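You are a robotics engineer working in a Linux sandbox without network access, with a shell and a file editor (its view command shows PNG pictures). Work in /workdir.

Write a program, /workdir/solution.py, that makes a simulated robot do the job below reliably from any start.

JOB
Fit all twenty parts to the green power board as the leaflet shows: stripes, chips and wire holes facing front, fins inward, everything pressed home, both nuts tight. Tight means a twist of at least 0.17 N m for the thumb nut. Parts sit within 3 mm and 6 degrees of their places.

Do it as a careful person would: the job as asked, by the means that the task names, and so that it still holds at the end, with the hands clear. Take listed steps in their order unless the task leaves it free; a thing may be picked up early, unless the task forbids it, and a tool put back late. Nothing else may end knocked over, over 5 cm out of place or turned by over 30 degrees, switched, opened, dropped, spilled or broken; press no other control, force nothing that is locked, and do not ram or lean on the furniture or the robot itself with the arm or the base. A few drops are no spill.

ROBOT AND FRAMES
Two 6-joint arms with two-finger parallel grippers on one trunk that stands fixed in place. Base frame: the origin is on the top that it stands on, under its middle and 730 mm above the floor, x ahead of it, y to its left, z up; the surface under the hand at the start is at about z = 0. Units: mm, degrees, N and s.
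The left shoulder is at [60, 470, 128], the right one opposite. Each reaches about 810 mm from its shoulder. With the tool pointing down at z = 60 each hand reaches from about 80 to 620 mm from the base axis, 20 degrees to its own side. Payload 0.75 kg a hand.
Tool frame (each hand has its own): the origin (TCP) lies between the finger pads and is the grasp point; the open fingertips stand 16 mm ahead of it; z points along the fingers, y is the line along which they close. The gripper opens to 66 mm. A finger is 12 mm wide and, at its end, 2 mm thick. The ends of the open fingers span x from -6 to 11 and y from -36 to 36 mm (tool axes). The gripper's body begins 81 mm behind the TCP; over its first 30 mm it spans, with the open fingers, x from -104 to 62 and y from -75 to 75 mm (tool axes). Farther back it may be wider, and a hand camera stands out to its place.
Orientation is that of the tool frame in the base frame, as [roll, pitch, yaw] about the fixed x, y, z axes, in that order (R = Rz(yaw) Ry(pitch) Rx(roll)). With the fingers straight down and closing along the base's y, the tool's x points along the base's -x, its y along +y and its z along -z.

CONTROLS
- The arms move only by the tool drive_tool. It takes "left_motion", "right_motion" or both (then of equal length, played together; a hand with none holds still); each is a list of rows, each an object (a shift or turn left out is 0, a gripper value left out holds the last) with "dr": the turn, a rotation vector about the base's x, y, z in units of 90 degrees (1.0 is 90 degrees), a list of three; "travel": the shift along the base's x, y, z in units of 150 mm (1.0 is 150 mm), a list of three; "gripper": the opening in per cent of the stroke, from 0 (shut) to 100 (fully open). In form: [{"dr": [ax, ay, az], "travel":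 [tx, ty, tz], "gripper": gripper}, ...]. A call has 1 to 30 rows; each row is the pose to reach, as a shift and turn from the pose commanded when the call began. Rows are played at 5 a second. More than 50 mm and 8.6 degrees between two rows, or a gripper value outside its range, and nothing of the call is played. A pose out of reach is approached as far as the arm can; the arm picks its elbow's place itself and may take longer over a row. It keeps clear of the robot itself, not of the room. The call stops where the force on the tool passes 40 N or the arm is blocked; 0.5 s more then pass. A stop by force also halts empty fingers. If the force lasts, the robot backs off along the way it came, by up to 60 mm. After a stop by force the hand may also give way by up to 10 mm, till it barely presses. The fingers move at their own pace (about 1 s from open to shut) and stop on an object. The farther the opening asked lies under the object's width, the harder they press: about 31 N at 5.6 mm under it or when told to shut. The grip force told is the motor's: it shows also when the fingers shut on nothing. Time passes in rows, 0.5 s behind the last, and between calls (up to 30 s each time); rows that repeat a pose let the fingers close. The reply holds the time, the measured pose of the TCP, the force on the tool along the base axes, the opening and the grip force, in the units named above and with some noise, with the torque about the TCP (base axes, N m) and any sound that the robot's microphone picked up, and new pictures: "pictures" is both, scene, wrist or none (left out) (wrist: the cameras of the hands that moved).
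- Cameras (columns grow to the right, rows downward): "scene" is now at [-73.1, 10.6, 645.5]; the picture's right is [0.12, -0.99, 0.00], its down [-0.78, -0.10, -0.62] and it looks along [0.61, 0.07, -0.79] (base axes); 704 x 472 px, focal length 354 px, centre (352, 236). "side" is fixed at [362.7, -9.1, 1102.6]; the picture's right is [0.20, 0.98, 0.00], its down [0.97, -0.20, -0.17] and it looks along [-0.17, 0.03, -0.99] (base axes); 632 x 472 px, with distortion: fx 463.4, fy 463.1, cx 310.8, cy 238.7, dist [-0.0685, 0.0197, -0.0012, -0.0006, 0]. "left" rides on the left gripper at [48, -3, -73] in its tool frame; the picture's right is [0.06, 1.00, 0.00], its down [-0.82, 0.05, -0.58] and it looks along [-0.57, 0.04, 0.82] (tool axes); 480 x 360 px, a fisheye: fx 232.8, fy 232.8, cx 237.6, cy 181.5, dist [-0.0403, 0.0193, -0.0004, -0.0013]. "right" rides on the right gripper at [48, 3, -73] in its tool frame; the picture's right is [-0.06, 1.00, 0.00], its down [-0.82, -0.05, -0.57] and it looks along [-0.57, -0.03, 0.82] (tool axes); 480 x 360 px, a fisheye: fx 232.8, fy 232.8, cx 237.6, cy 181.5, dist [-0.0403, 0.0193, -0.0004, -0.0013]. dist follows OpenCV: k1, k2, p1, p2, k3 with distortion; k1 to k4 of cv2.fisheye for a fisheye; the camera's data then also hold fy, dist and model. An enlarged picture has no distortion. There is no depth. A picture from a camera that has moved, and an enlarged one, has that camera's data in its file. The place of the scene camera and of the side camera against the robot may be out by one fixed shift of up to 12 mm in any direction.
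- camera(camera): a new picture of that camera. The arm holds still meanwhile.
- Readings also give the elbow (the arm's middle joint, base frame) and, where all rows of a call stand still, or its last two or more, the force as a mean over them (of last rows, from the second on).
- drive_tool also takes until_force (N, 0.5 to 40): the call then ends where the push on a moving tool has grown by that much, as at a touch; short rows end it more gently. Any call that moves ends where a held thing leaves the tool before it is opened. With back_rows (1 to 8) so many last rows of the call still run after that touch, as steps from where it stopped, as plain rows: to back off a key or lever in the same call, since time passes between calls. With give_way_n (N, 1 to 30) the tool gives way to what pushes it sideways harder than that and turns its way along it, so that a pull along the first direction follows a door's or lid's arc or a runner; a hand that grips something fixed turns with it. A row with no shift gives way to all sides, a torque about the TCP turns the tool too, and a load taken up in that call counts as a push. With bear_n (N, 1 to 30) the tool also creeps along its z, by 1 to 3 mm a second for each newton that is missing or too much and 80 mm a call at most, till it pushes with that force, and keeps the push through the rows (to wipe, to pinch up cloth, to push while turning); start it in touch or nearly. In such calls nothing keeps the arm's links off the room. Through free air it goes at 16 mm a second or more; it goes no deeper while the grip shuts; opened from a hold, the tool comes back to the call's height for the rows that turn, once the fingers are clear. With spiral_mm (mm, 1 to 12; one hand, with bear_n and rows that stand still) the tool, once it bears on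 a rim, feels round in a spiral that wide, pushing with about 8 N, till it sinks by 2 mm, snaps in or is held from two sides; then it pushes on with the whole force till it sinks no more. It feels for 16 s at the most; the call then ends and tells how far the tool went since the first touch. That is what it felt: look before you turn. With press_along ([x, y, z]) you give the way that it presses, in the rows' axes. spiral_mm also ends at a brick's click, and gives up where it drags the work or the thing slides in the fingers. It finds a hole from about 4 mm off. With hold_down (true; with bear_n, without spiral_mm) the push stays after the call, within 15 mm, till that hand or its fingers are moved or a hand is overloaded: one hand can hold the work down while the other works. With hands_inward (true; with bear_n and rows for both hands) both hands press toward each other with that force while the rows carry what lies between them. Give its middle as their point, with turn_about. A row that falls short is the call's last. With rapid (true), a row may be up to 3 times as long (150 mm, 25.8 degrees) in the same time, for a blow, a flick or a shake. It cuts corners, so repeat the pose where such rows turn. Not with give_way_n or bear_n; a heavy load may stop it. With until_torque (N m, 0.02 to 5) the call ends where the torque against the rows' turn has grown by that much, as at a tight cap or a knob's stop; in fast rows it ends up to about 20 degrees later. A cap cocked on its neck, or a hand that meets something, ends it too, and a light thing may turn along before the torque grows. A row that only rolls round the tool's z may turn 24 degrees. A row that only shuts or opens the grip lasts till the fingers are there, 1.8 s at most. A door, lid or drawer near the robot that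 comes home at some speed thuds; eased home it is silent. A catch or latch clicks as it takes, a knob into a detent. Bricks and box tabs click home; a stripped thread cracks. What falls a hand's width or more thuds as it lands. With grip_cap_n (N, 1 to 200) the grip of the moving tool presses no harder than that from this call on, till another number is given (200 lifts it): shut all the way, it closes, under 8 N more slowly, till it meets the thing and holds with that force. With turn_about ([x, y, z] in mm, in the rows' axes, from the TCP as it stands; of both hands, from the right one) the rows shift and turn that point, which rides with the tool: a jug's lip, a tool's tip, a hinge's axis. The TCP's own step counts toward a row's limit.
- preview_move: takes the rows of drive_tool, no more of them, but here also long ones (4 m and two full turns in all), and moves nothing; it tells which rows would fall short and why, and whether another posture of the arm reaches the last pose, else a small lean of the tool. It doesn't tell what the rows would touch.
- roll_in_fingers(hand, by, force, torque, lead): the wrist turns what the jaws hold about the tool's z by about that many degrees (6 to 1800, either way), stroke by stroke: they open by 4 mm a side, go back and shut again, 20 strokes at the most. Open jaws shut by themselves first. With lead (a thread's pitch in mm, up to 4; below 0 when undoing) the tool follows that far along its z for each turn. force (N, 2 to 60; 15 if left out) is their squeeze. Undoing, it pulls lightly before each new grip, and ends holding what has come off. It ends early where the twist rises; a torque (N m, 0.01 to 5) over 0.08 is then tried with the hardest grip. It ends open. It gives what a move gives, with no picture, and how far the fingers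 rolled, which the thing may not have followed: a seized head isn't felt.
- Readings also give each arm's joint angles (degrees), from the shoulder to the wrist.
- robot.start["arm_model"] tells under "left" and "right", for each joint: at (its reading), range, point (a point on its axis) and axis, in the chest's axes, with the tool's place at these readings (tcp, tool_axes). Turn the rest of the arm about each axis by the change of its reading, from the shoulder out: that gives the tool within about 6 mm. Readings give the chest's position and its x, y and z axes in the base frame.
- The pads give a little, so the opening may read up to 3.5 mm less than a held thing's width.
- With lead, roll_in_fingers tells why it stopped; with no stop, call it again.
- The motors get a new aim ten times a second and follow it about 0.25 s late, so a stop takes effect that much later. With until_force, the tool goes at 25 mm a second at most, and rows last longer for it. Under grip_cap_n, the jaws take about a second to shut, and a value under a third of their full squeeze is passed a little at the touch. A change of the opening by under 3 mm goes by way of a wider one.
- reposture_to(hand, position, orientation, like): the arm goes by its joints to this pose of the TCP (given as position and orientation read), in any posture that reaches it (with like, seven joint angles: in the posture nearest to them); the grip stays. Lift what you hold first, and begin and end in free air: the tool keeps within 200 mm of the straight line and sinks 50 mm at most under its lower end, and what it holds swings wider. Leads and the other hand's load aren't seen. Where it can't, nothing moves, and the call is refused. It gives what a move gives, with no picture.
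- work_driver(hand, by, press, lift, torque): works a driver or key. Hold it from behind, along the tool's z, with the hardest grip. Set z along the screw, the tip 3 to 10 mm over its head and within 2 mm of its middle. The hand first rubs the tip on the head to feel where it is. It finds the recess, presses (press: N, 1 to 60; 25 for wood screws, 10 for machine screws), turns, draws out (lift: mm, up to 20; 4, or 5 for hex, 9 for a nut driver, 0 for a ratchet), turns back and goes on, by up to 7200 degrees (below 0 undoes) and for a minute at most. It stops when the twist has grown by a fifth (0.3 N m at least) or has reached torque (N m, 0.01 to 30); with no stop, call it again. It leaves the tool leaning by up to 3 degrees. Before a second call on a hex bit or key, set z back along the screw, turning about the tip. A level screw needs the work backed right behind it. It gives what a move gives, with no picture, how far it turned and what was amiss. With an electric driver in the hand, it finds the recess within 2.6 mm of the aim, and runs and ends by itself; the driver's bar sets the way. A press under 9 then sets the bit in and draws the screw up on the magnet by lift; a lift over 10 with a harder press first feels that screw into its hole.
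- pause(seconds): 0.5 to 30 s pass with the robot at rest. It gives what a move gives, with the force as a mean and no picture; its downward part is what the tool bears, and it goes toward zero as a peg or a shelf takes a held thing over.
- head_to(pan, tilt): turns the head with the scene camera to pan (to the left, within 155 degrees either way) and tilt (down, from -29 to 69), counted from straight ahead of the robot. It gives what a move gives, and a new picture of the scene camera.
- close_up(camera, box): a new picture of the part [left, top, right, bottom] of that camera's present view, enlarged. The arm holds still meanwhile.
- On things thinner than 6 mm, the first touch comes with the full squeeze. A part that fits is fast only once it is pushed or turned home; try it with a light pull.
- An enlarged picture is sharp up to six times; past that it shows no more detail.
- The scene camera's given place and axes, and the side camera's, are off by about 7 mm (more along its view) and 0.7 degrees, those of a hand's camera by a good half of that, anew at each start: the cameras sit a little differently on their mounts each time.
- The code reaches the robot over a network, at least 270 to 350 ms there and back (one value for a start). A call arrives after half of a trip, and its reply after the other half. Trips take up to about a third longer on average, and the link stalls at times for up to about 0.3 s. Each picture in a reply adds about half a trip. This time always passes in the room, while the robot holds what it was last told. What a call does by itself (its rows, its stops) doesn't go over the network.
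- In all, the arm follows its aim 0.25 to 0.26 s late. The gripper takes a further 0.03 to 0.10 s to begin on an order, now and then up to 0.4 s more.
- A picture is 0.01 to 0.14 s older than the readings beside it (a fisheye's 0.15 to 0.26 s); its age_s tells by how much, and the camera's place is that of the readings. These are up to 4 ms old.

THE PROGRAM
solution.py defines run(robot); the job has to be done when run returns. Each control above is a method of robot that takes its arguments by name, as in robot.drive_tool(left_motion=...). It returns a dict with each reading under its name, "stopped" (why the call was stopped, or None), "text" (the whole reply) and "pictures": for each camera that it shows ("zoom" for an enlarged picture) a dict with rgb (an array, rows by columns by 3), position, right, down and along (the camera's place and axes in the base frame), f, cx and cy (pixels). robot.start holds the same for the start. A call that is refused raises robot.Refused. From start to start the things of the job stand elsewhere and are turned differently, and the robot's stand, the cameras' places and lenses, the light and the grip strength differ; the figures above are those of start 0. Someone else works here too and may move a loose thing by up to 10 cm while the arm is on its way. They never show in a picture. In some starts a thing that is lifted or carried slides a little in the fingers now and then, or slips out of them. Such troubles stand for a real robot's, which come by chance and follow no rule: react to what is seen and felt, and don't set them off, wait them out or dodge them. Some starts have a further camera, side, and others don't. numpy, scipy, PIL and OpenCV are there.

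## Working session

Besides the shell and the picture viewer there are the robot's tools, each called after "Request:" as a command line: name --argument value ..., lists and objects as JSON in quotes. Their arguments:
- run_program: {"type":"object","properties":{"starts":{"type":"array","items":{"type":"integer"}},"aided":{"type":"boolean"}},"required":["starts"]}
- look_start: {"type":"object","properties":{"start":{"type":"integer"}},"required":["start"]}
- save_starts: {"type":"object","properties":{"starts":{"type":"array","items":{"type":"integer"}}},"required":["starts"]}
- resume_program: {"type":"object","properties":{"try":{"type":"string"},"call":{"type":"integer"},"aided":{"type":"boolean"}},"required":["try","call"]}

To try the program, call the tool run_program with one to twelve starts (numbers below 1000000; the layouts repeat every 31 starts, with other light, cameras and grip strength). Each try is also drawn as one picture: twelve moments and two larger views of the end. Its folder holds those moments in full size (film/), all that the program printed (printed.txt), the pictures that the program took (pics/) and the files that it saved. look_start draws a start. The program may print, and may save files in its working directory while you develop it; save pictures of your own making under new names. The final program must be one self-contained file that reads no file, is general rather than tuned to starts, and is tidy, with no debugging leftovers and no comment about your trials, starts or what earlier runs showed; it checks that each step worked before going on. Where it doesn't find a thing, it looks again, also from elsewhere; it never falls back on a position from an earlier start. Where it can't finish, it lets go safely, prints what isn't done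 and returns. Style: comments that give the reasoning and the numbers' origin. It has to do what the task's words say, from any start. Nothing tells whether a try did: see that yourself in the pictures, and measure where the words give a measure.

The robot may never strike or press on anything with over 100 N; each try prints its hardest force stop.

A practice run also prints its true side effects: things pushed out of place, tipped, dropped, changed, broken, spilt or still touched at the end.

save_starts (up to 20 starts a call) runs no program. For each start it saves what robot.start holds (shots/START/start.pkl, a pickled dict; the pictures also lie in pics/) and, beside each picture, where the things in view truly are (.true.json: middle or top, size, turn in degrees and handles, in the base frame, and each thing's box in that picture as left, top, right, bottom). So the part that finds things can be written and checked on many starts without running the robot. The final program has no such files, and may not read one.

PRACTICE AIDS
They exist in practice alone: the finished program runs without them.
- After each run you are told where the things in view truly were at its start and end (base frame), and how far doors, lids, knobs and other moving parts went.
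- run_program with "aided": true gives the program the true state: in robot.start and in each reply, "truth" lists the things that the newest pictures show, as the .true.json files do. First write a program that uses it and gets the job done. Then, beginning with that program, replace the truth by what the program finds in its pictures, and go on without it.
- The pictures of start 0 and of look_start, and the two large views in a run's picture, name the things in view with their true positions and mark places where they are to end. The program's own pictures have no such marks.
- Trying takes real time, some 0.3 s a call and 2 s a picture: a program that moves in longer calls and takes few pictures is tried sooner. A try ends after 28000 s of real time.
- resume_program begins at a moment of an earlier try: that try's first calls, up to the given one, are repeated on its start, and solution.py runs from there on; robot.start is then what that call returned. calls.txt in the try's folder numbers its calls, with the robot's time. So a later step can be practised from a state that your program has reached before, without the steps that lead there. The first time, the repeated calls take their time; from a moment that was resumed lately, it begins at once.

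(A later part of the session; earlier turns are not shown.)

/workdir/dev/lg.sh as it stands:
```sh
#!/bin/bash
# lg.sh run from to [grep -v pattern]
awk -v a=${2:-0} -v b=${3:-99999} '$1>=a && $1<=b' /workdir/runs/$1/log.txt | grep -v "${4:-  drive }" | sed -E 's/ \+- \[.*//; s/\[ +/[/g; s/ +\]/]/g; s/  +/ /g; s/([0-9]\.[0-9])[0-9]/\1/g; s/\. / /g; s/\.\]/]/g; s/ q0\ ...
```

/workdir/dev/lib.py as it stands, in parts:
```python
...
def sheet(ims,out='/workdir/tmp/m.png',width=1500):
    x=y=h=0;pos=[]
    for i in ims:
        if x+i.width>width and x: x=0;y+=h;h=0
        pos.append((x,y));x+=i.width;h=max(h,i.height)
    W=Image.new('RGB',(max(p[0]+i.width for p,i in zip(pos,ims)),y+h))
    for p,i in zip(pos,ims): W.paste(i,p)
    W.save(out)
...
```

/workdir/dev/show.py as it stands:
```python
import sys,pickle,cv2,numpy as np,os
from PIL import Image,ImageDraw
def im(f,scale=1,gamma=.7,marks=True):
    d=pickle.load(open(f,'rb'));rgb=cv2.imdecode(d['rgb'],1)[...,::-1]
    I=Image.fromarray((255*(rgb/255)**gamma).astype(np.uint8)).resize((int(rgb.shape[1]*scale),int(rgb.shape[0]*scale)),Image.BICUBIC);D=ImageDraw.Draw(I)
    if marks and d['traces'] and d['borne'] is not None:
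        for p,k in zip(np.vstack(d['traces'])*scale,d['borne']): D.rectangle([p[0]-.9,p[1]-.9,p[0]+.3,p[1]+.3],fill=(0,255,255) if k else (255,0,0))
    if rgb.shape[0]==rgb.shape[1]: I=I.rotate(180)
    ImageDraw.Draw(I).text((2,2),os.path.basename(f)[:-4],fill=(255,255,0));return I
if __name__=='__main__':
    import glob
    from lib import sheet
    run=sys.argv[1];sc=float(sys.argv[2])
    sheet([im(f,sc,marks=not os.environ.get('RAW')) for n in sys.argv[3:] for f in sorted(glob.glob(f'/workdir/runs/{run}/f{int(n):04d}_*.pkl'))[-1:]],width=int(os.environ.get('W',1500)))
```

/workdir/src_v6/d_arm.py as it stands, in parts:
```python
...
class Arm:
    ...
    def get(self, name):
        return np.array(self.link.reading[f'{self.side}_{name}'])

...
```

View /workdir/tmp/m1.png

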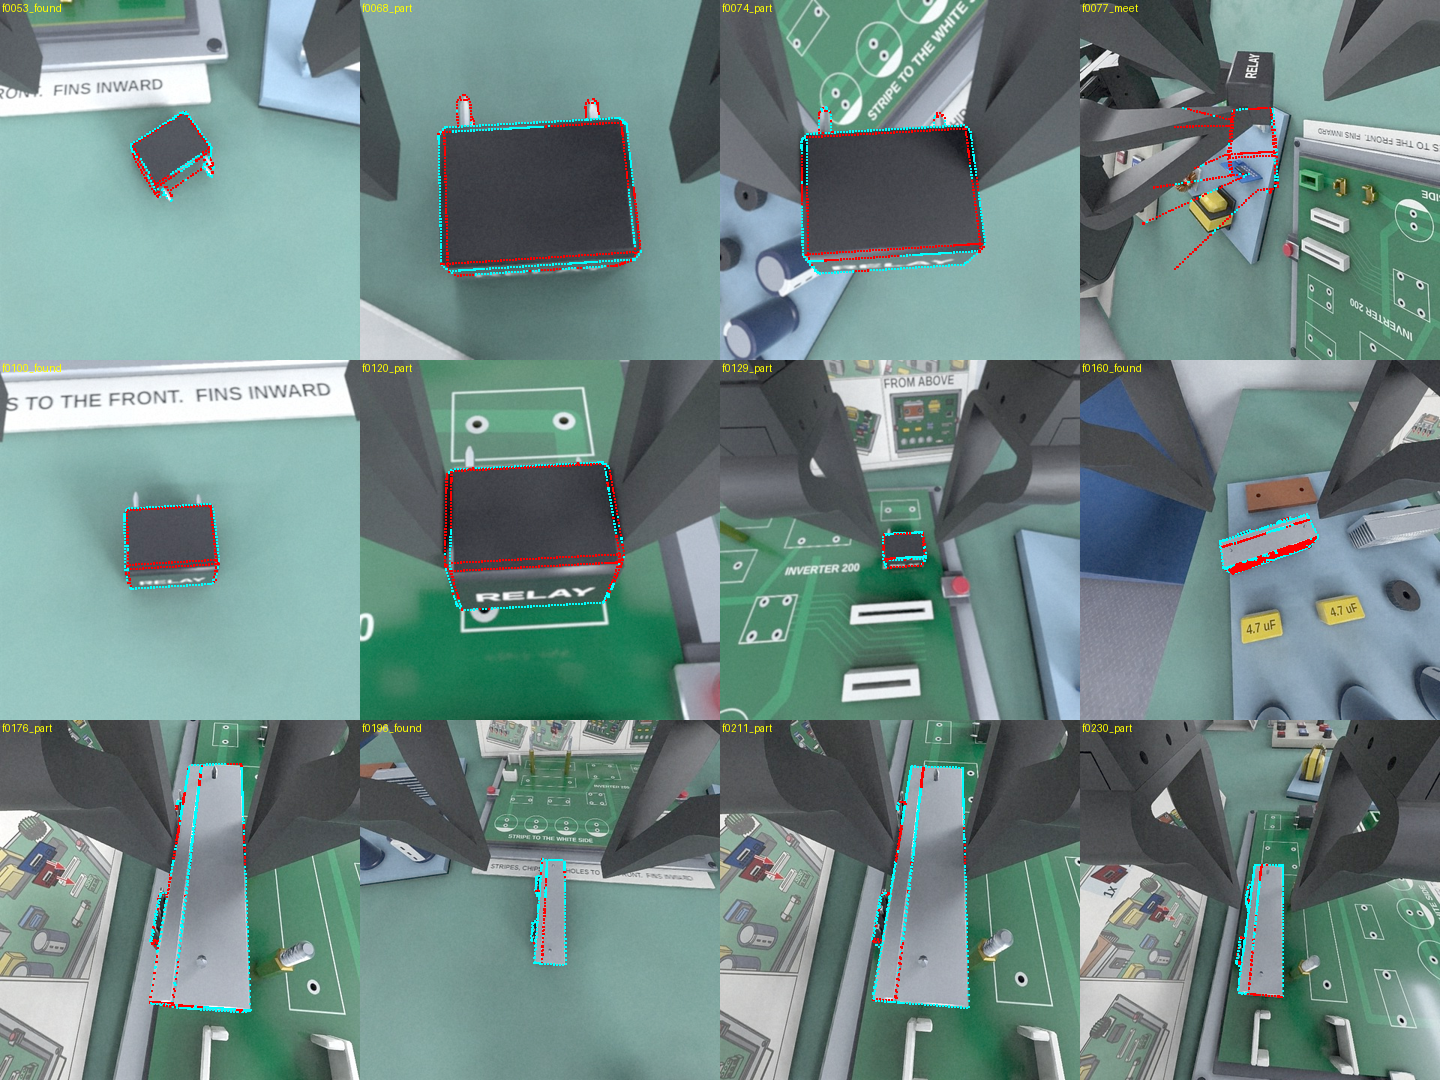

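```bash
cd /workdir; W=170 dev/lg.sh 037_start35 36 145 'moved\|bearings\|drive\|repos\|search\|likeli' | head -36;  W=170 dev/lg.sh 037_start37 36 100 'moved\|bearings\|drive\|repos\|search\|likeli'; W=170 dev/lg.sh 037_start39 36 201 'moved\|bearings\|drive\|repos\|search\|likeli'
```

```text
36 50s fit stayed q.5 500 [-4.6 -2.5 1.1 0.1 1.1 -0.2] 
39 56s DROPPED red card
49 60s SPOTS [[316.0, -207.0, 26.0]]
50 60s fit guess q1.0 152 [-0 -0 0 -0 0 -0.0] [np.float64(1.0)]
53 71s fit found q1.0 124 [-0 0 0 0 -0 -0] [1 566.4 1 308.4 -204.0 34.0 0.3 -0 0.9]
53 71s FOUND red card stray [301.9 -203.7 21.3 31.7 -0.9 174.6]
53 71s GRIP red card [('right', 10.1, 5, [-2, 0, 20, 0, 0, 90])]
57 81s fit part q.9 223 [0.1 0.2 -1.7 0.3 2.4 -0.5] 
60 84s fit part q.8 193 [-1.3 -1.1 -1.5 -0.0 1.3 -0.1] 
62 93s shut [0.3 3.3 0.7 -0.2 0.5 -1.1] width 5 11.5
63 94s TROUBLE red card the fingers did not get it
74 100s SPOTS [[316.0, -208.0, 23.0]]
75 100s fit guess q.7 152 [0.0 -0.0 -0 -0.0 0 0.0] [np.float64(0.7)]
78 112s fit found q1.0 146 [-0 -0 -0 -0 0.0 0] [1 612.1 1 307.2 -203.3 33.4 0.3 -0 0.9]
78 112s FOUND red card stray [300.2 -203.3 21.0 -35.7 -0.0 -175.3]
78 112s GRIP red card [('right', 11.6, 5, [-2, 0, 20, 0, 0, -90])]
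82 121s fit part q.9 137 [0.0 0.4 -0.9 -0.7 2.3 -0.0] 
85 124s fit part q.9 163 [0.5 0.3 -1.3 -0.0 0.3 0.2] 
88 134s shut [0.3 -0.6 -0.1 0.1 -0.1 -0.6] width 5 9.6
89 135s TROUBLE red card the fingers did not get it
100 142s SPOTS [[316.0, -207.0, 20.0]]
101 142s fit guess q.4 155 [-0.0 0.0 -0.0 -0.0 -0.0 0.0] [np.float64(0.990909090909091)]
104 152s fit found q.6 143 [-0 -0.0 0.0 0.0 -0 -0.0] [0.6 255.0 1 309.4 -203.0 22.0 0.9 -0.3 0.2]
104 152s FOUND red card stray [311.8 -216.9 20.4 -62.8 -51.3 -52.7]
104 152s GRIP red card [('right', 6.7, 39.6, [4, 0, 27, 127, 0, 127]), ('left', 5.5, 5, [-2, 0, 20, -6, -6, -90])]
114 180s fit part q.1 358 [0.5 0.8 -0.4 0.6 -2.3 3.4] 
115 180s fit part q.4 158 [11.2 5.6 -6.8 -3.5 -0.2 -7.7] 
115 180s TROUBLE red card it is not where it was
126 188s SPOTS [[316.0, -207.0, 20.0]]
127 188s fit guess q.5 134 [-0.0 0.0 -0.0 -0.0 -0 0.0] [np.float64(0.88125)]
130 200s fit found q.3 148 [-0.0 0.0 -0 -0.0 -0.0 0.0] [0.3 72.5 0 312.9 -205.7 19.7 0.9 0.3 -0.2]
134 204s fit guess q.6 211 [-0.0 -0.0 0.0 -0.0 0 0.0] [np.float64(0.786567164179104)]
137 209s fit found q.6 160 [-0 -0 0.0 0.0 -0 -0.0] [0.6 263.8 1 309.9 -202.8 20.1 0.9 -0.3 0.1]
137 209s FOUND red card stray [312.1 -216.8 19.1 -65.2 -52.3 -52.6]
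137 209s GRIP red card [('right', 12.1, 39.6, [4, 0, 27, 127, 0, 127]), ('left', 5.5, 5, [-2, 0, 20, -6, -6, -90])]
142 225s fit part q.0 329 [-0.0 4.0 -0.8 -0.9 -1.4 0.1] 
36 53s fit stayed q.9 302 [0.0 -0.1 -0.1 -0.0 -0.2 0.0] 
39 58s DROPPED fuse
49 62s SPOTS [[271.0, -177.0, 0.0]]
50 62s fit guess q.8 96 [0.0 -0.0 0.0 0.0 0 -0.0] [np.float64(0.884848484848485)]
53 74s fit found q.9 113 [-0 -0.0 -0 0 -0 0] [0.9 121.6 1 269.8 -175.5 3.4 -0.9 0.0 0.2]
53 74s FOUND fuse stray [269.8 -175.5 3.4 -99.3 25.1 123.6]
53 74s GRIP fuse [('right', 7.3, 10, [0, -13, -4, 127, -127, 0]), ('left', 3.1, 9.6, [0, 0, -4, 0, 0, -90])]
63 115s fit part q.7 216 [0.1 0.4 1.6 1.2 -0.7 0.3] 
66 117s fit part q.7 215 [0.2 0.0 0.3 0.0 -0.0 -0.0] 
68 121s shut [-0.8 0.3 0.1 -0.1 -0.2 -0.0] width 10 0.0
69 124s TROUBLE fuse the fingers did not get it
80 130s SPOTS [[277.0, -178.0, 0.0]]
81 130s fit guess q.8 99 [0 -0.0 0 0.0 0 -0.0] [np.float64(0.910989010989011)]
84 141s fit found q.8 120 [-0 -0.0 0.0 0 -0 -0] [0.9 120.8 1 274.0 -177.3 3.6 -0.9 0.0 0.2]
84 141s FOUND fuse stray [274.0 -177.3 3.6 -97.9 25.0 124.9]
84 141s GRIP fuse [('right', 9.1, 10, [0, -13, -4, -127, -127, 0]), ('left', 3.1, 9.6, [0, 0, -4, 0, 0, -90])]
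89 168s fit part q.8 210 [0.2 0.9 2.2 1.2 -0.9 0.3] 
92 171s fit part q.7 223 [0.2 0.1 -0.1 -0.0 -0.2 -0.0] 
94 175s shut [0.6 0.3 -0.2 -0.1 0.1 0.0] width 10 0.0
95 176s TROUBLE fuse the fingers did not get it
38 54s DROPPED small transformer
48 58s SPOTS [[276.0, -180.0, 0.0]]
49 58s fit guess q.8 244 [0 -0 -0.0 -0.0 -0 0.0] [np.float64(0.89672131147541)]
52 70s fit found q.8 258 [-0.0 0 0 -0 0 0] [0.9 322.4 1 273.5 -175.5 12.1 -1 -0.0 -0.0]
52 70s FOUND small transformer stray [283.0 -176.4 12.5 -126.7 5.4 121.3]
52 70s GRIP small transformer [('right', 0.6, 27, [-2, 0, 13, 0, 105, 0]), ('left', 8.9, 27, [0, 0, 11, 0, 0, 0])]
62 100s fit part q.7 390 [0.4 0.4 0.8 -0.0 -0.1 -0.1] 
65 103s fit part q.7 392 [0.0 0.1 -0.1 0.5 -0.1 0.0] 
67 107s shut [0.3 -0.7 1.2 0.0 0.3 0.2] width 27 25.8
71 113s fit part q.8 360 [0.1 0.0 0.5 -0.1 -0.0 -0.2] 
71 113s hold [-0.1 0.0 -0.7 -0.1 -0.4 -0.2]
74 118s fit meet q.9 303 [14.2 2.0 0.8 0.3 -1.5 0.4] 
76 120s fit meet q.8 387 [-1.2 -0.6 0.1 0.3 0.5 0.2] 
78 122s fit meet q.8 358 [-0.1 -0.3 0.0 0.1 -0.0 0.0] 
80 130s shut [0.3 -0.0 1.1 0.2 0.3 0.4] width 27 34.2
81 132s TROUBLE small transformer the fingers did not get it
100 157s SPOTS [[191.0, -51.0, 0.0]]
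101 157s fit guess q.8 247 [-0.0 0.0 -0.0 -0.0 0.0 -0.0] [np.float64(0.806106870229007)]
104 170s fit found q.8 254 [-0 -0 0 0 0 -0] [0.9 343.0 1 186.1 -49.2 11.7 -1 -0.0 -0.0]
104 170s FOUND small transformer stray [195.6 -49.3 12.2 -129.7 -0.8 123.6]
104 170s GRIP small transformer [('right', 0.6, 27, [-2, 0, 13, 0, 105, 0]), ('left', 8.9, 27, [0, 0, 11, 0, 0, 0])]
109 191s fit part q.7 395 [0.2 0.7 1.3 0.2 0.4 -0.0] 
112 194s fit part q.7 396 [-0.1 -0.3 -0.5 0.1 -0.5 0.2] 
114 198s shut [-0.5 0.2 0.8 -0.2 -0.0 0.1] width 27 25.8
118 204s fit part q.8 373 [0.2 -0.0 0.7 0.5 0.1 -0.5] 
118 204s hold [0.7 -0.0 -0.1 0.5 0.1 -0.5]
121 209s fit meet q.8 304 [13.8 1.7 -0.1 0.2 -1.5 0.4] 
123 212s fit meet q.8 381 [-1.3 -1.2 -0.0 0.3 0.4 0.0] 
125 214s fit meet q.8 363 [-0.4 -0.2 0.1 0.0 -0.0 0.0] 
127 221s shut [-1.8 -0.0 0.9 0.0 0.1 0.3] width 27 35.7
128 223s TROUBLE small transformer the fingers did not get it
147 249s SPOTS [[184.0, -51.0, 0.0]]
148 249s fit guess q.8 269 [-0.0 0.0 -0.0 -0.0 0.0 0] [np.float64(0.890566037735849)]
151 263s fit found q.8 258 [-0 -0 0 0 -0 -0] [0.8 316.6 1 181.5 -49.1 12.6 -1 -0.0 -0.0]
151 263s FOUND small transformer stray [191.0 -49.0 13.0 -129.8 -2.0 124.1]
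151 263s GRIP small transformer [('left', 0.9, 27, [-2, 0, 13, -143, 0, -110]), ('right', 9.0, 27, [0, 0, 11, 0, 0, 0])]
157 289s fit part q.0 436 [0.0 -0.8 0.2 0.1 -0.0 0.3] 
158 289s fit part q.0 433 [-1.5 -0.1 -0.1 -0.4 0.0 0.0] 
158 289s TROUBLE small transformer it is not where it was
170 301s SPOTS [[186.0, 34.0, 0.0]]
171 301s fit guess q.8 249 [-0 0.0 -0.0 -0.0 0 0.0] [np.float64(0.935802469135802)]
174 314s fit found q.8 255 [-0.0 0.0 -0 0.0 -0 -0] [0.8 316.0 1 185.6 33.0 11.9 -1 0.0 -0.0]
174 314s FOUND small transformer stray [195.1 33.0 12.4 130.6 -0.4 -123.6]
174 314s GRIP small transformer [('right', 0.6, 27, [-2, 0, 13, 0, 105, 0]), ('left', 8.9, 27, [0, 0, 11, 0, 0, 0])]
179 337s fit part q.6 425 [0.4 -0.4 0.2 1.7 -0.8 0.7] 
183 341s fit part q.7 397 [-0.5 0.6 0.2 -0.5 1.4 -0.5] 
187 347s shut [-0.6 -0.1 -0.3 -0.1 0.1 0.1] width 27 25.8
191 354s fit part q.8 368 [0.4 0.0 -0.3 -0.0 0.0 -0.1] 
191 354s hold [1.0 0.0 -0.0 -0.0 -0.0 -0.1]
194 358s fit meet q.9 300 [12.7 1.8 -0.8 0.2 -1.4 0.5] 
196 361s fit meet q.8 379 [-1.1 -0.4 0.0 0.3 0.5 0.1] 
198 363s fit meet q.8 356 [0.1 -0.1 0.2 0.1 -0.1 0.2] 
200 370s shut [-0.0 -0.1 1.6 -0.0 0.1 -0.1] width 27 34.2
201 372s TROUBLE small transformer the fingers did not get it
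201 372s GRIP fan [('left', 0.9, 50, [0, 0, 24, 0, 0, 90])]
```

```bash
cd /workdir/dev; cat > multi.py <<'E'
"""multi.py scale run:n,n,... run:n ...  (r suffix on n = raw)"""
import sys,glob,os
from show import im
from lib import sheet
sc=float(sys.argv[1]); out=[]
for a in sys.argv[2:]:
    run,ns=a.split(':'); r,s=run.split('_')
    for n in ns.split(','):
        for f in sorted(glob.glob(f'/workdir/runs/{r}_start{s}/f{int(n.rstrip("r")):04d}_*.pkl'))[-1:]: out.append(im(f,sc,marks=not n.endswith('r')))
sheet(out,width=int(os.environ.get('W',1500)))
E
python multi.py 0.75 037_35:53,60,85,104r,114r 037_37:53,66,92 037_39:65,78,125,157
```

```text
(no output)
```

View /workdir/tmp/m.png

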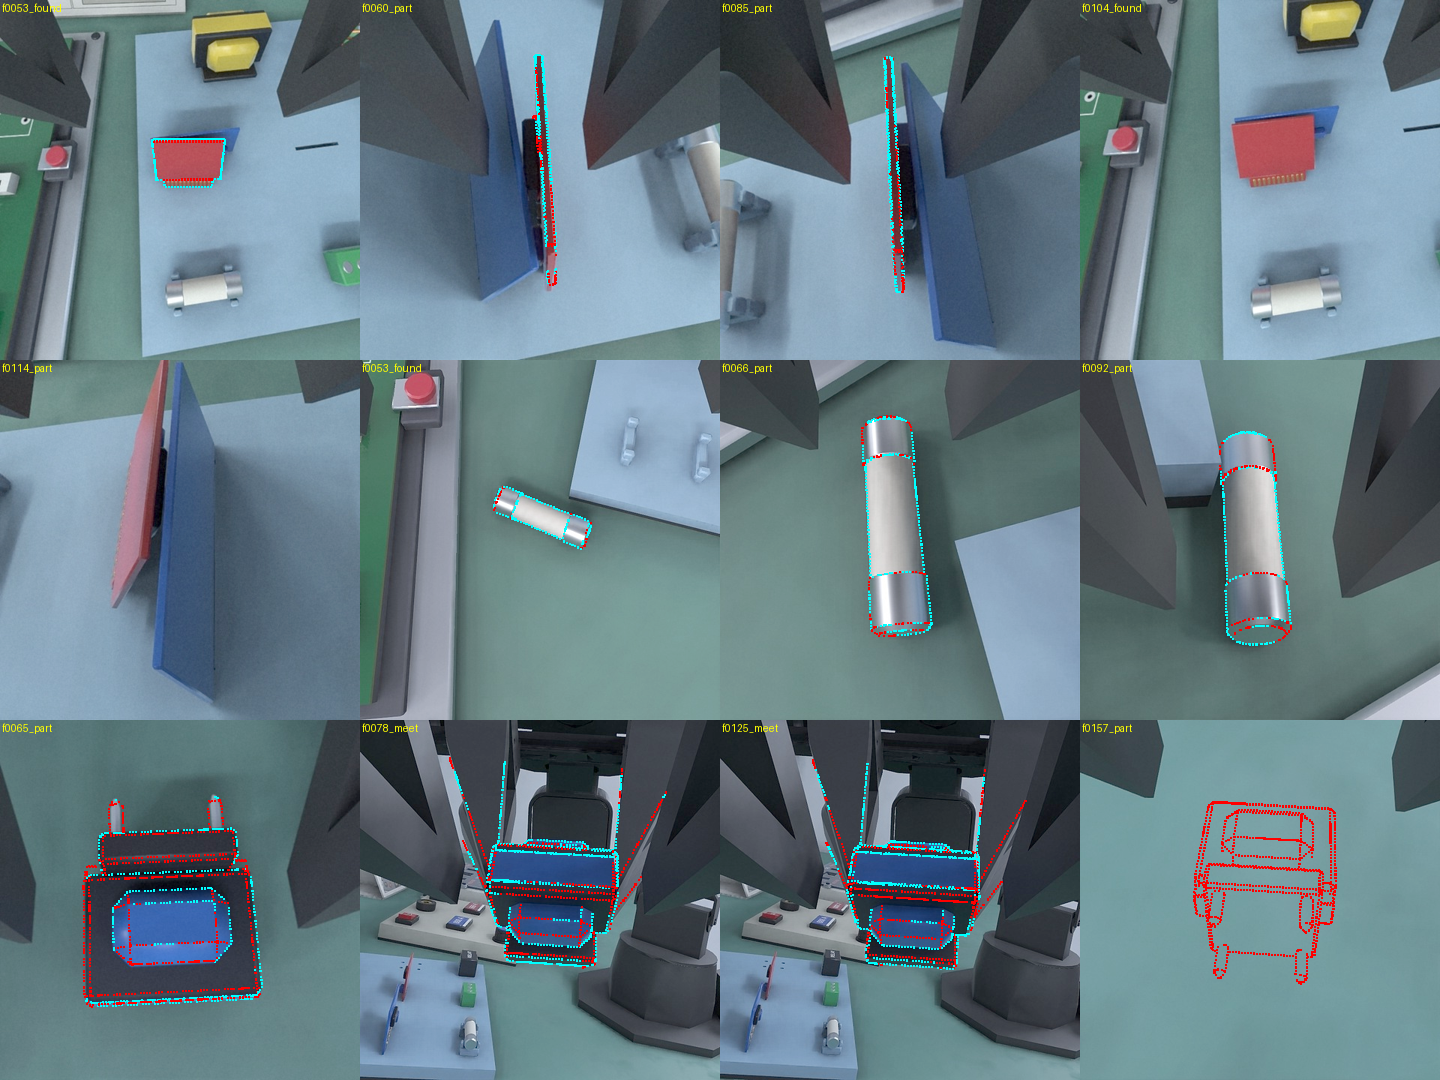

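```bash
cd /workdir; W=170 dev/lg.sh 037_start38 108 222 'moved\|bearings\|drive\|repos\|search\|likeli' | head -40;  W=170 dev/lg.sh 037_start42 36 303 'moved\|bearings\|drive\|repos\|search\|likeli\|fit part\|hold' | grep -v sink.\\[ ; W=170 dev/lg.sh 037_start36 36 154 'moved\|bearings\|drive\|repos\|search\|likeli\|fit part\|hold'; W=170 dev/lg.sh 037_start40 50 125 'moved\|bearings\|drive\|repos\|search\|likeli\|fit part'; W=170 dev/lg.sh 037_start33 150 173 'moved\|drive\|repos\|search\|likeli\|fit part'
```

```text
112 169s fit part q.9 190 [0.0 0.2 -0.3 -0.0 0.0 0.1] 
114 171s fit part q.8 226 [-0.0 0.0 -0.1 0.0 0.0 0.0] 
118 177s shut [-0.7 1.8 1.0 -0.2 -0.2 -0.0] width 24 23.4
120 179s fit stayed q.8 497 [0.0 -0.1 -0.2 0.0 -0.1 -0] 
122 183s DROPPED front heat sink
132 187s SPOTS [[380.0, 305.0, 14.0]]
133 187s fit guess q.7 305 [0.0 -0.0 0 -0 -0.0 0.0] [np.float64(0.679400749063671)]
136 200s fit found q.9 866 [0.0 -0.0 0.0 -0.0 -0.0 0] [0.9 1396.3 1 353.6 295.8 27.3 -1 -0.0 0.0]
136 200s FOUND front heat sink stray [335.6 296.6 29 1.4 87.3 -2.3]
136 200s GRIP front heat sink [('left', 9.8, 41.6, [-3, 24, 21, -81, -47, 47]), None]
140 215s fit part q.9 898 [-0.4 -0.0 1.2 0.6 2 -0] 
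143 218s fit part q.9 877 [0.0 -0.1 -0.0 -0.1 -0.1 -0] 
145 222s shut [-0.1 -0.2 0.2 -0.1 0.0 0.0] width 41.6 41.3
146 224s TROUBLE front heat sink it has to be gripped anew
162 242s SPOTS [[90.0, 47.0, 0.0], [160.0, 46.0, 0.0]]
164 242s fit guess q.3 868 [0 0 0.0 0 -0 -0] [np.float64(0.323853211009174)]
164 242s fit guess q.9 872 [0.0 0.0 0 0.0 0.0 0] [np.float64(0.905034324942791)]
167 261s fit found q1.0 781 [-0 0.0 -0 0.0 0 0] [1 626.8 0 108.0 50.8 13.8 -1 0 0.0]
181 281s fit guess q.1 377 [0 -0 0.0 -0.0 -0.0 -0.0] [np.float64(0.1928759894459102)]
181 281s fit guess q.1 149 [0.0 -0.0 -0 0.0 0 -0.0] [np.float64(0.1142857142857143)]
198 314s fit guess q.3 216 [0.0 0.0 -0.0 -0.0 -0 0.0] [np.float64(0.333333333333333)]
201 321s fit found q.4 147 [0 0.0 -0.0 0 0.0 -0.0] [0.3 177.8 0 511.8 -60.5 48.0 0.6 0.4 -0.6]
222 351s TROUBLE front heat sink it is nowhere to be seen
36 45s fit stayed q.9 492 [0.0 0.1 -0.0 -0.0 -0.0 -0.0] 
39 52s DROPPED rear heat sink
49 56s SPOTS [[387.0, 428.0, 23.0]]
50 56s fit guess q.9 698 [-0 0 -0.0 -0.0 0.0 -0.0] [np.float64(0.91029810298103)]
53 70s fit found q1.0 810 [-0 0 -0 -0 0 0] [1 1813.4 1 366.4 409.2 28.8 -0.9 -0 0.2]
53 70s FOUND rear heat sink stray [348.4 409.2 27.6 -0.1 78.3 0.0]
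63 96s shut [0.3 0.1 -0.3 -0.0 -0.3 0.2] width 41.6 41.4
64 98s TROUBLE rear heat sink it has to be gripped anew
80 116s SPOTS [[130.0, 61.0, 0.0], [189.0, 73.0, 0.0]]
82 116s fit guess q.5 415 [0.0 0.0 0.0 -0.0 -0.0 -0.0] [np.float64(0.4012658227848103)]
85 132s fit found q.8 785 [0.0 -0 -0.0 -0.0 0.0 0] [0.8 1113.3 1 149.3 58.7 15.0 -0.9 -0.0 0.2]
88 138s fit found q.9 793 [0 -0.0 -0 -0 0 0] [0.9 964.3 1 139.3 53.4 15.1 -1 0.0 0]
88 138s FOUND rear heat sink stray [139.4 35.5 17.5 -68.7 69.8 70.4]
107 185s TROUBLE rear heat sink the fingers did not get down to it
120 191s SPOTS [[179.0, -323.0, 14.0], [143.0, -364.0, 14.0], [173.0, 54.0, 0.0], [207.0, -397.0, 14.0], [185.0, -267.0, 0.0]]
125 191s fit guess q.0 554 [0 -0.0 -0 0 0 -0] [np.float64(0.0206463195691203)]
125 191s fit guess q.1 159 [0.0 0 -0.0 -0.0 0.0 -0.0] [np.float64(0.0433962264150944)]
125 191s fit guess q.4 501 [-0 -0 -0.1 -0 -0.0 0.0] [np.float64(0.3021077283372363)]
125 191s fit guess q.0 795 [-0 -0.0 0.0 -0.0 0.0 0] [np.float64(0.0268765133171913)]
125 191s fit guess q.0 880 [0 0 0.0 -0.0 0 -0] [np.float64(0.0986332574031891)]
129 226s fit guess q.2 254 [0.0 0.0 0.0 -0.0 0.0 -0.0] [np.float64(0.277777777777778)]
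140 256s fit guess q.8 804 [-0 -0.0 0 -0.0 0.0 -0.0] [np.float64(0.809937888198757)]
143 264s fit found q.9 782 [0 -0 0.0 0 0 -0] [0.9 874.1 1 139.3 53.8 14.6 -1 0.0 -0.0]
143 264s FOUND rear heat sink stray [139.4 36.0 17.5 -69.9 71.1 69.6]
156 300s shut [0.1 0.6 1 0.0 0.0 -0.1] width 41.6 41.4
163 312s fit meet q.9 297 [4.4 -7.0 -5.0 -0.6 -0.9 0.7] 
165 314s fit meet q.8 370 [-0.6 -0.4 0.3 -0.1 0.0 0.2] 
168 318s fit meet q.8 353 [-0.0 -0.5 -0.6 -0.0 -0.1 0.1] 
172 324s shut [2.0 0.8 2.3 -0.3 0.3 0.0] width 24 23.8
194 358s pressed 6 -0.1556255818092126 [4 -4.5 10.7] 
196 359s SITS rear heat sink q.8 [0.0 0.2 0.0 0.1 0.0 -0.0]
199 364s RESULT rear heat sink q.8 [-0.4 0.5 0.3 0.3 0.9 0.0]
199 364s DONE rear heat sink
200 364s GRIP terminal block [('right', 0.0, 24, [0, 0, 5, 0, 0, 0])]
209 383s shut [-0.4 0.5 0.6 0.2 -0.0 -0.1] width 24 23.0
211 386s fit stayed q.9 554 [-0.3 0.0 -0.2 0.0 0.1 0] 
214 392s DROPPED terminal block
224 396s SPOTS [[201.0, -273.0, 14.0]]
225 396s fit guess q.9 90 [-0 -0.0 0.0 0.0 -0 0] [np.float64(0.95054945054945)]
228 409s fit found q.8 138 [0 0 -0 -0.0 0.0 -0] [0.8 240.5 1 198.5 -265.3 19.8 1 0 0.0]
228 409s FOUND terminal block stray [202.2 -266.8 19.8 -17.0 -88.2 -17.4]
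229 409s GRIP terminal block [('right', 2.7, 24, [0, 0, 5, 0, 105, 0]), ('left', 9.6, 14, [0, 0, 5, -6, -6, -90])]
241 434s shut [-0.4 0.2 1.1 -0.2 0.1 0.1] width 24 23.0
248 445s fit meet q.5 234 [3.7 -3.2 -0.8 5.8 0.8 1.4] 
251 449s fit meet q.4 331 [0.7 -3.4 -3.3 -0 0.7 -0.3] 
254 452s fit meet q.4 367 [0.1 -0.7 -0.1 -1.9 -0.4 -0.0] 
254 452s TROUBLE terminal block the other hand does not see it
273 477s SPOTS [[140.0, -55.0, 0.0]]
274 477s fit guess q.8 92 [-0 -0 -0 0.0 -0 -0] [np.float64(0.820689655172413)]
277 490s fit found q.8 148 [0 -0 -0.0 0.0 -0 0] [0.8 169.4 1 134.3 -53.5 9.2 1 0.0 0.0]
277 490s FOUND terminal block stray [138.3 -53.4 9.1 1.3 -88.4 0.7]
277 490s GRIP terminal block [('left', 0.6, 24, [-2, 0, 6, 0, 105, 0]), ('right', 8.9, 24, [0, 0, 5, 0, 0, 0])]
289 520s shut [-0.2 0.8 1.2 -0.1 0.0 0] width 24 23.0
296 532s fit meet q.7 179 [-5.7 6.5 11.0 -0.3 6.0 -0.3] 
298 534s fit meet q.8 306 [0.5 0.2 -1.0 -0.1 0.1 -2.5] 
300 536s fit meet q.8 337 [-0.2 0.7 -0.0 -0.3 0.1 -0.4] 
302 544s shut [-0.4 -0.6 1.7 -0.1 0.1 0.0] width 24 33.5
303 546s TROUBLE terminal block the fingers did not get it
36 44s fit stayed q.8 554 [-0.5 -0.3 0.1 0.1 0.2 -0.2] 
39 50s DROPPED right thumb nut
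49 53s SPOTS [[291.0, 245.0, 0.0], [125.0, 537.0, 0.0]]
51 53s fit guess q.8 48 [-0.0 -0.0 0 0.0 0 0] [np.float64(0.755102040816326)]
54 65s fit found q.8 91 [-0.0 -0.0 0 0.0 -0 -0] [0.7 127.7 1 285.3 245.4 12.9 -0.9 0.3 -0]
54 65s FOUND right thumb nut stray [293.2 245.8 12.9 117.0 -15.3 -116.1]
54 65s GRIP right thumb nut [('left', 0.4, 16, [2, -1, 8, -81, -47, 47]), None]
63 87s shut [-0.7 -0.5 0.1 -0.1 -0.2 -0.0] width 16 15.2
64 89s TROUBLE right thumb nut it has to be gripped anew
80 107s SPOTS [[194.0, 50.0, 0.0], [125.0, 536.0, 0.0]]
82 107s fit guess q.8 35 [0 0 -0.0 0 0 -0] [np.float64(0.8)]
85 118s fit found q.9 72 [-0.0 0.0 0 -0.0 -0 0] [0.9 144.7 1 183.1 48.6 12.3 -0.6 0.7 0.0]
85 118s FOUND right thumb nut stray [183.2 56.5 12.1 84.0 32.7 -34.7]
85 118s GRIP right thumb nut [('right', 0.2, 16, [1, -1, 8, -85, -35, 35]), ('left', 8.8, 23, [0, 0, 6, 0, 0, -45])]
100 156s shut [0.7 0.4 0.5 0.0 0.2 -0.0] width 16 15.6
118 176s SPOTS [[184.0, -48.0, 0.0]]
119 176s fit guess q1.0 36 [0 0.0 -0.0 0 -0 0] [np.float64(0.944444444444444)]
122 189s fit found q.9 70 [0 -0 -0 -0.0 0 0] [0.9 168.8 1 173.7 -46.5 8.0 -0.9 0.3 -0.0]
122 189s FOUND right thumb nut stray [173.8 -38.6 8.2 78.8 55.3 -55.0]
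122 189s GRIP right thumb nut [('right', 0.2, 16, [1, -1, 8, -85, -35, 35]), ('left', 8.8, 23, [0, 0, 6, 0, 0, -45])]
132 220s shut [0.9 -0.1 1.4 0.1 0.3 0.1] width 16 15.6
139 232s fit meet q.9 102 [-2.1 3.0 5.0 0.5 0.9 -1.0] 
141 235s fit meet q.8 159 [-0.4 -1.1 -0.4 0.1 0.3 -0.2] 
143 237s fit meet q.7 185 [-0.2 -0.4 -0.2 -0.1 -0.2 1.1] 
145 240s shut [-0.2 -0.5 -0.5 -0.0 -0.1 0.0] width 23 20.3
154 255s DONE right thumb nut
50 58s fit guess q.8 303 [-0 0.0 0 -0 -0 0] [np.float64(0.83015873015873)]
53 72s fit found q.8 343 [0 -0.0 -0 0 -0 0] [0.8 236.2 1 382.5 -177.9 10.2 -1 0.0 -0.0]
53 72s FOUND ring choke stray [394.1 -165.6 11.2 103.4 44.1 -96.8]
53 72s GRIP ring choke [('right', 4.8, 36, [4, 0, 21, -14, 104, -18]), ('left', 13.0, 18, [0, 0, 10, -24, -24, -88])]
70 114s shut [-0 -0.9 1.7 0.1 -0.0 0.4] width 36 38.5
73 120s TROUBLE ring choke it slipped out of the fingers
85 127s SPOTS [[413.0, -191.0, 0.0]]
86 127s fit guess q.8 308 [0.0 0 0.0 -0.0 -0 0.0] [np.float64(0.865979381443299)]
89 139s fit found q.7 405 [-0 0.0 -0.0 -0.0 0 0.0] [0.7 210.0 1 392.7 -189.4 10.3 1 0.0 -0.0]
89 139s FOUND ring choke stray [409.2 -185.9 11.3 10.0 -93.0 8.9]
89 139s GRIP ring choke [('right', 0.9, 40, [-2, -1, 20, 62, 80, 80]), ('left', 13.2, 36, [0, 0, 20, 0, -45, 0])]
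100 167s shut [-1.5 0.8 0.9 -0.2 -0.0 -0.2] width 40 38.2
104 175s hold [1.6 0.3 -0.1 0.1 -0.2 -0.1]
107 180s fit meet q.7 378 [12.7 0.2 -7.0 0.9 -3.1 -0.4] 
109 182s fit meet q.8 496 [-0.8 -0.5 0.4 -0.8 0 -0.2] 
111 185s fit meet q.7 504 [0.1 -0.1 -0.1 -0.2 -0.1 0.0] 
113 188s shut [0.1 0.6 0.6 -0.1 0.0 0.2] width 36 35.1
118 197s hold [-0.5 0.0 -0.5 0.3 -0.2 -0.1]
123 206s hold [-0.3 0.0 -0.6 0.3 -0.3 -0.0]
123 206s TROUBLE ring choke out of reach
153 250s hold [0.9 0.2 1.0 -0.5 -0.2 0.3]
156 255s fit meet q.8 306 [-1.5 -2.2 8.0 -1.2 -0.3 0.9] 
158 257s fit meet q.7 333 [-0.4 1.1 0.0 0.8 0.2 -0.3] 
160 260s fit meet q.7 346 [0.3 0.7 0.0 0.2 -0.0 0] 
164 266s shut [0.1 0.4 0.9 -0.0 0.1 0.6] width 24 23.4
169 275s hold [-0.5 -0.1 -0.7 0.3 0.1 -0.9]
173 284s fit bearings q.9 807 [-6.0 -4.7 -6.4 -0.3 -0.2 0.4] [-6.0 -4.7 -6.4 -0.3 -0.2 0.4]
173 284s TROUBLE front heat sink no bearings
```

```bash
cd /workdir; W=200 dev/lg.sh 037_start36 98 104 xxxx; W=200 dev/lg.sh 037_start40 114 124 xxxx;  W=200 dev/lg.sh 037_start33 166 174 xxxx; W=200 dev/lg.sh 037_start42 88 108 'xxxx' | cut -c1-160 | grep -v "drive"; cd dev; python multi.py 0.6 037_38:167,164 037_42:248,251,254,296,300 037_40:69,71
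```

```text
98 152s fit part q.8 110 [0.2 0.0 -3.2 1.8 -0.2 -0.4] 
99 154s drive r 3 [184.9, 60.4, 23.3] F [2.2, 11.8, 0.6] o 30.0 0.0 
99 154s moved [-0.5 1.0 0.8 -0.1 0.1 0.0] sag [0.0 1.3 -0.0 -0.0 0.2 0.0] 
100 156s drive r 1 [184.8, 59.9, 21.8] F [3.1, 12.9, 0.2] o 15.6 32.4 
100 156s shut [0.7 0.4 0.5 0.0 0.2 -0.0] width 16 15.6
101 158s drive r 6 [184.1, 58.2, 42.3] F [-0.3, -1.1, -5.1] o 15.6 33.1 
101 158s moved [-0.9 -1.4 -4.8 -0.4 0.0 -0.0] sag [0.0 1.3 -0.0 -0.0 0.2 0.0] 
102 160s drive r 5 [184.4, 55.7, 117.0] F [-1.2, -4.1, -4.5] o 15.6 32.8 
102 160s moved [-0.5 0.3 -19.1 -2.0 0.6 0.1] sag [0 1.6 -0.2 0.0 0.3 -0.0] 
102 160s TROUBLE right thumb nut the robot refused: it found no way there; nothing moved
103 162s repos r 0 {'hand': 'right', 'position': [272.362711623743, -260.42979030442, 240.904158643799], 'orientation': [179.74814022728, 0.4308910663531807, 179.1885365455], 'like': [44.6822112734775
104 165s drive r 10 [179.4, -38.2, 132.5] F [-2.5, -9.2, -2.9] o 15.6 32.8 
104 165s moved [0.9 -2.1 -3.5 -1.1 0.3 0.0] sag [0.0 0.7 0.4 -0.0 -0.1 0.0] far
114 189s drive r 1 [222.9, -19.9, 226.5] F [3.5, 3.6, -2.1] o 52.3 0.1 
115 192s drive r 7 [231.4, -82.5, 253.0] F [4.4, 6.5, 0.3] o 52.3 0.0 
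115 192s moved [-0.7 0.5 -0.6 0.0 0.1 -0.0] sag [0 0.7 0.5 -0.1 -0.2 0] 
116 194s repos r 0 {'hand': 'right', 'position': [261.8830889875265, -281.176820468581, 237.319764986628], 'orientation': [177.6771960786084, -3.31994315670874, 174.227840621962], 'like': [40.16422450
117 197s drive r 9 [338.6, -501.9, 280.5] F [-5.1, 2.0, -5.6] o 40.3 0.0 
117 197s moved [0.4 -0.3 1.5 -0.1 0.0 0.0] sag [-0 0.6 0.5 -0.0 -0.1 -0] far
118 197s fit part q.7 501 [-0.4 0.0 0.1 0.3 -0.1 -0.1] 
118 197s hold [-0.5 0.0 -0.5 0.3 -0.2 -0.1]
119 201s repos l 0 {'hand': 'left', 'position': [266.722188164008, 261.6759577595245, 237.6731341551458], 'orientation': [179.5464766659693, 0.502986686677317, -179.6462960136278], 'like': [45.6782081
120 205s drive l 13 [407.0, -68.6, 130.5] F [-4.9, 15.2, -2.5] o 35.1 33.1 
120 205s moved [-8.9 0.6 -7.2 0.8 0.6 -0.6] sag [0 0.7 0.5 -0.1 -0.2 0] far
121 206s drive l 4 [411.5, -76.2, 68.0] F [0.2, -2.9, 2.6] o 35.1 33.4 
121 206s moved [-10.1 1.4 -6.9 0.6 0.8 -0.4] sag [0.0 0.9 0.8 0.1 -0.2 0.2] 
122 206s fit bearings q.9 492 [7.5 -0.3 4.3 1.1 -0.2 -0.1] [7.5 -0.3 4.3 1.1 -0.2 -0.1]
123 206s fit part q.7 474 [0.2 0.0 -0.0 0.0 -0.1 0.0] 
123 206s hold [-0.3 0.0 -0.6 0.3 -0.3 -0.0]
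123 206s TROUBLE ring choke out of reach
124 209s drive l 4 [403.5, -65.1, 112.4] F [0.5, 0.3, -4.8] o 35.1 33.3 
124 209s moved [-26.4 1.5 -26.8 2.3 1.4 -2.0] sag [-0.0 1.2 1.1 0.1 -0.4 0.4] 
166 269s drive l 8 [171.6, 52.7, 286.7] F [1.3, -6.5, 0.9] o 55.3 0.0 
166 269s moved [-0.0 4.1 2.0 0.2 0.0 0.1] sag [0 0.7 0.5 -0.1 -0.2 0] 
167 272s repos l 0 {'hand': 'left', 'position': [264.702506732376, 257.8826545393194, 238.975497553141], 'orientation': [-176.948812053004, -0.426255901123734, -177.3649108737995], 'like': [44.3972666
168 275s drive l 10 [355.1, 488.2, 285.2] F [-5.3, -1.8, -5.6] o 40.3 0.1 
168 275s moved [-1.0 0.3 0.6 0.2 0.0 -0.2] sag [0 0.7 0.5 -0.0 -0.1 0.0] far
169 275s fit part q.8 305 [-0.4 -0.1 0.2 0.3 0.2 -0.9] 
169 275s hold [-0.5 -0.1 -0.7 0.3 0.1 -0.9]
170 278s repos r 0 {'hand': 'right', 'position': [264.140296201917, -276.6272079518194, 236.4308390947966], 'orientation': [178.2886525570927, 0.1750068303447665, -176.8602833445384], 'like': [42.5546
171 282s drive r 17 [331.1, 64.2, 149.5] F [-7.8, -13.6, 0.1] o 23.3 32.6 
171 282s moved [-3.4 -0.5 -10.4 0.8 1 -0.4] sag [0 0.7 0.5 -0.1 -0.2 0] far
172 284s drive r 4 [341.1, 81.9, 87.0] F [-7.1, -13.1, -0.5] o 23.3 33.2 
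172 284s moved [-4.5 -0.8 -11.2 0.5 1.4 -0.0] sag [-0.0 1 0.2 -0.2 0.1 -0.0] 
173 284s fit bearings q.9 807 [-6.0 -4.7 -6.4 -0.3 -0.2 0.4] [-6.0 -4.7 -6.4 -0.3 -0.2 0.4]
173 284s TROUBLE front heat sink no bearings
174 287s drive r 6 [322.6, 51.2, 153.5] F [7.5, 13.4, 0.1] o 23.3 33.0 
174 287s moved [-0.7 0.8 -11.0 0.5 0.8 -0] sag [0.0 1.3 0.0 -0.2 0.1 0.0] 
88 138s likeliest [893.4 886.3 1988.2 2005.8] 1 17.17552769724092 10.02373161597925
88 138s fit found q.9 793 [0 -0.0 -0 -0 0 0] [0.9 964.3 1 139.3 53.4 15.1 -1 0.0 0]
88 138s FOUND rear heat sink stray [139.4 35.5 17.5 -68.7 69.8 70.4]
88 138s GRIP rear heat sink [('right', 3.7, 41.6, [2, 21, 21, -81, -47, 47]), ('left', 4.2, 24, [0, 0, 24, 0, 0, -90])]
89 153s moved [-0.7 0.0 0.8 0.0 -0.1 -0.0] sag [-0.0 0.8 0.3 -0.0 -0.0 -0.0] far
90 157s moved [1 -0.7 -3.3 -0.7 0.1 0.2] sag [0.0 0.7 0.5 -0.0 -0.1 0.0] far
91 157s fit bearings q.8 527 [1.3 -0.5 -2.1 -0.1 -0.7 0.8] [-5.9 -7.8 -2.1 -0.2 -0.7 -2.1]
92 161s moved [2.5 1.4 2.2 0.1 -0.0 0.3] sag [0.0 0.7 0.4 -0.0 -0.1 0.0] far
93 161s fit bearings q.8 661 [2.1 -1.5 9.0 -0.2 -0.4 -0.1] [2.1 -1.5 9.0 -0.2 -0.4 -0.1]
95 170s moved [3.3 1.2 -5.0 0.7 0.0 0.1] sag [0 0.7 0.5 -0.0 -0.1 0.0] far
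96 171s moved [2.6 -0.5 -4.6 0.8 -0.1 0.2] sag [-0.0 1.0 0.2 0.0 0.1 -0.1] 
97 171s fit bearings q.9 387 [-7.3 -0.1 -5.0 -0.3 -1.3 -0.3] [-7.3 -0.1 -5.0 -0.3 -1.3 -0.3]
98 171s fit part q.9 895 [-0.1 1.9 -0.4 0.9 -1.8 -0.3] 
100 175s repos r 0 {'hand': 'right', 'position': [104.228055110228, 53.1987092501905, 74.126818371105], 'orientation': [-177.5972299534504, -29.1629721703812, -
100 175s moved [-22.1 1.7 19.0 0.9 -3.3 1.0] sag [-0.3 0.7 -0.0 0.3 0.3 -0.4] 
101 176s moved [-21.9 1.5 18.9 0.8 -3.3 1.0] sag [-0.5 0.4 -0.3 0.4 0.3 -0.5] 
102 178s moved [-21.7 1.8 19.0 0.9 -3.3 1.0] sag [-0.5 0.1 -0.4 0.4 0.3 -0.5] 
103 178s fit bearings q.9 376 [0.2 -0.2 -2.2 0 -0.0 -0.0] [0.2 -0.2 -2.2 0 -0.0 -0.0]
104 178s fit part q.9 897 [-0.0 -0.1 0.1 -0.0 0.1 0.0] 
105 181s moved [-26.8 1.5 28.3 0.8 -3.2 1.0] sag [-0.5 -0.1 -0.4 0.4 0.3 -0.5] 
106 183s moved [-26.7 1.6 28.1 0.9 -3.2 1.1] sag [-0.5 -0.3 -0.4 0.4 0.3 -0.5] 
107 185s moved [-26.6 1.7 27.9 0.9 -3.2 1.1] sag [-0.5 -0.3 -0.4 0.4 0.3 -0.5] 
107 185s TROUBLE rear heat sink the fingers did not get down to it
108 187s moved [5.9 -1.4 -7.1 0.5 -0.1 0.2] sag [-0.4 -0 -0.4 0.4 0.1 -0.3] 
```

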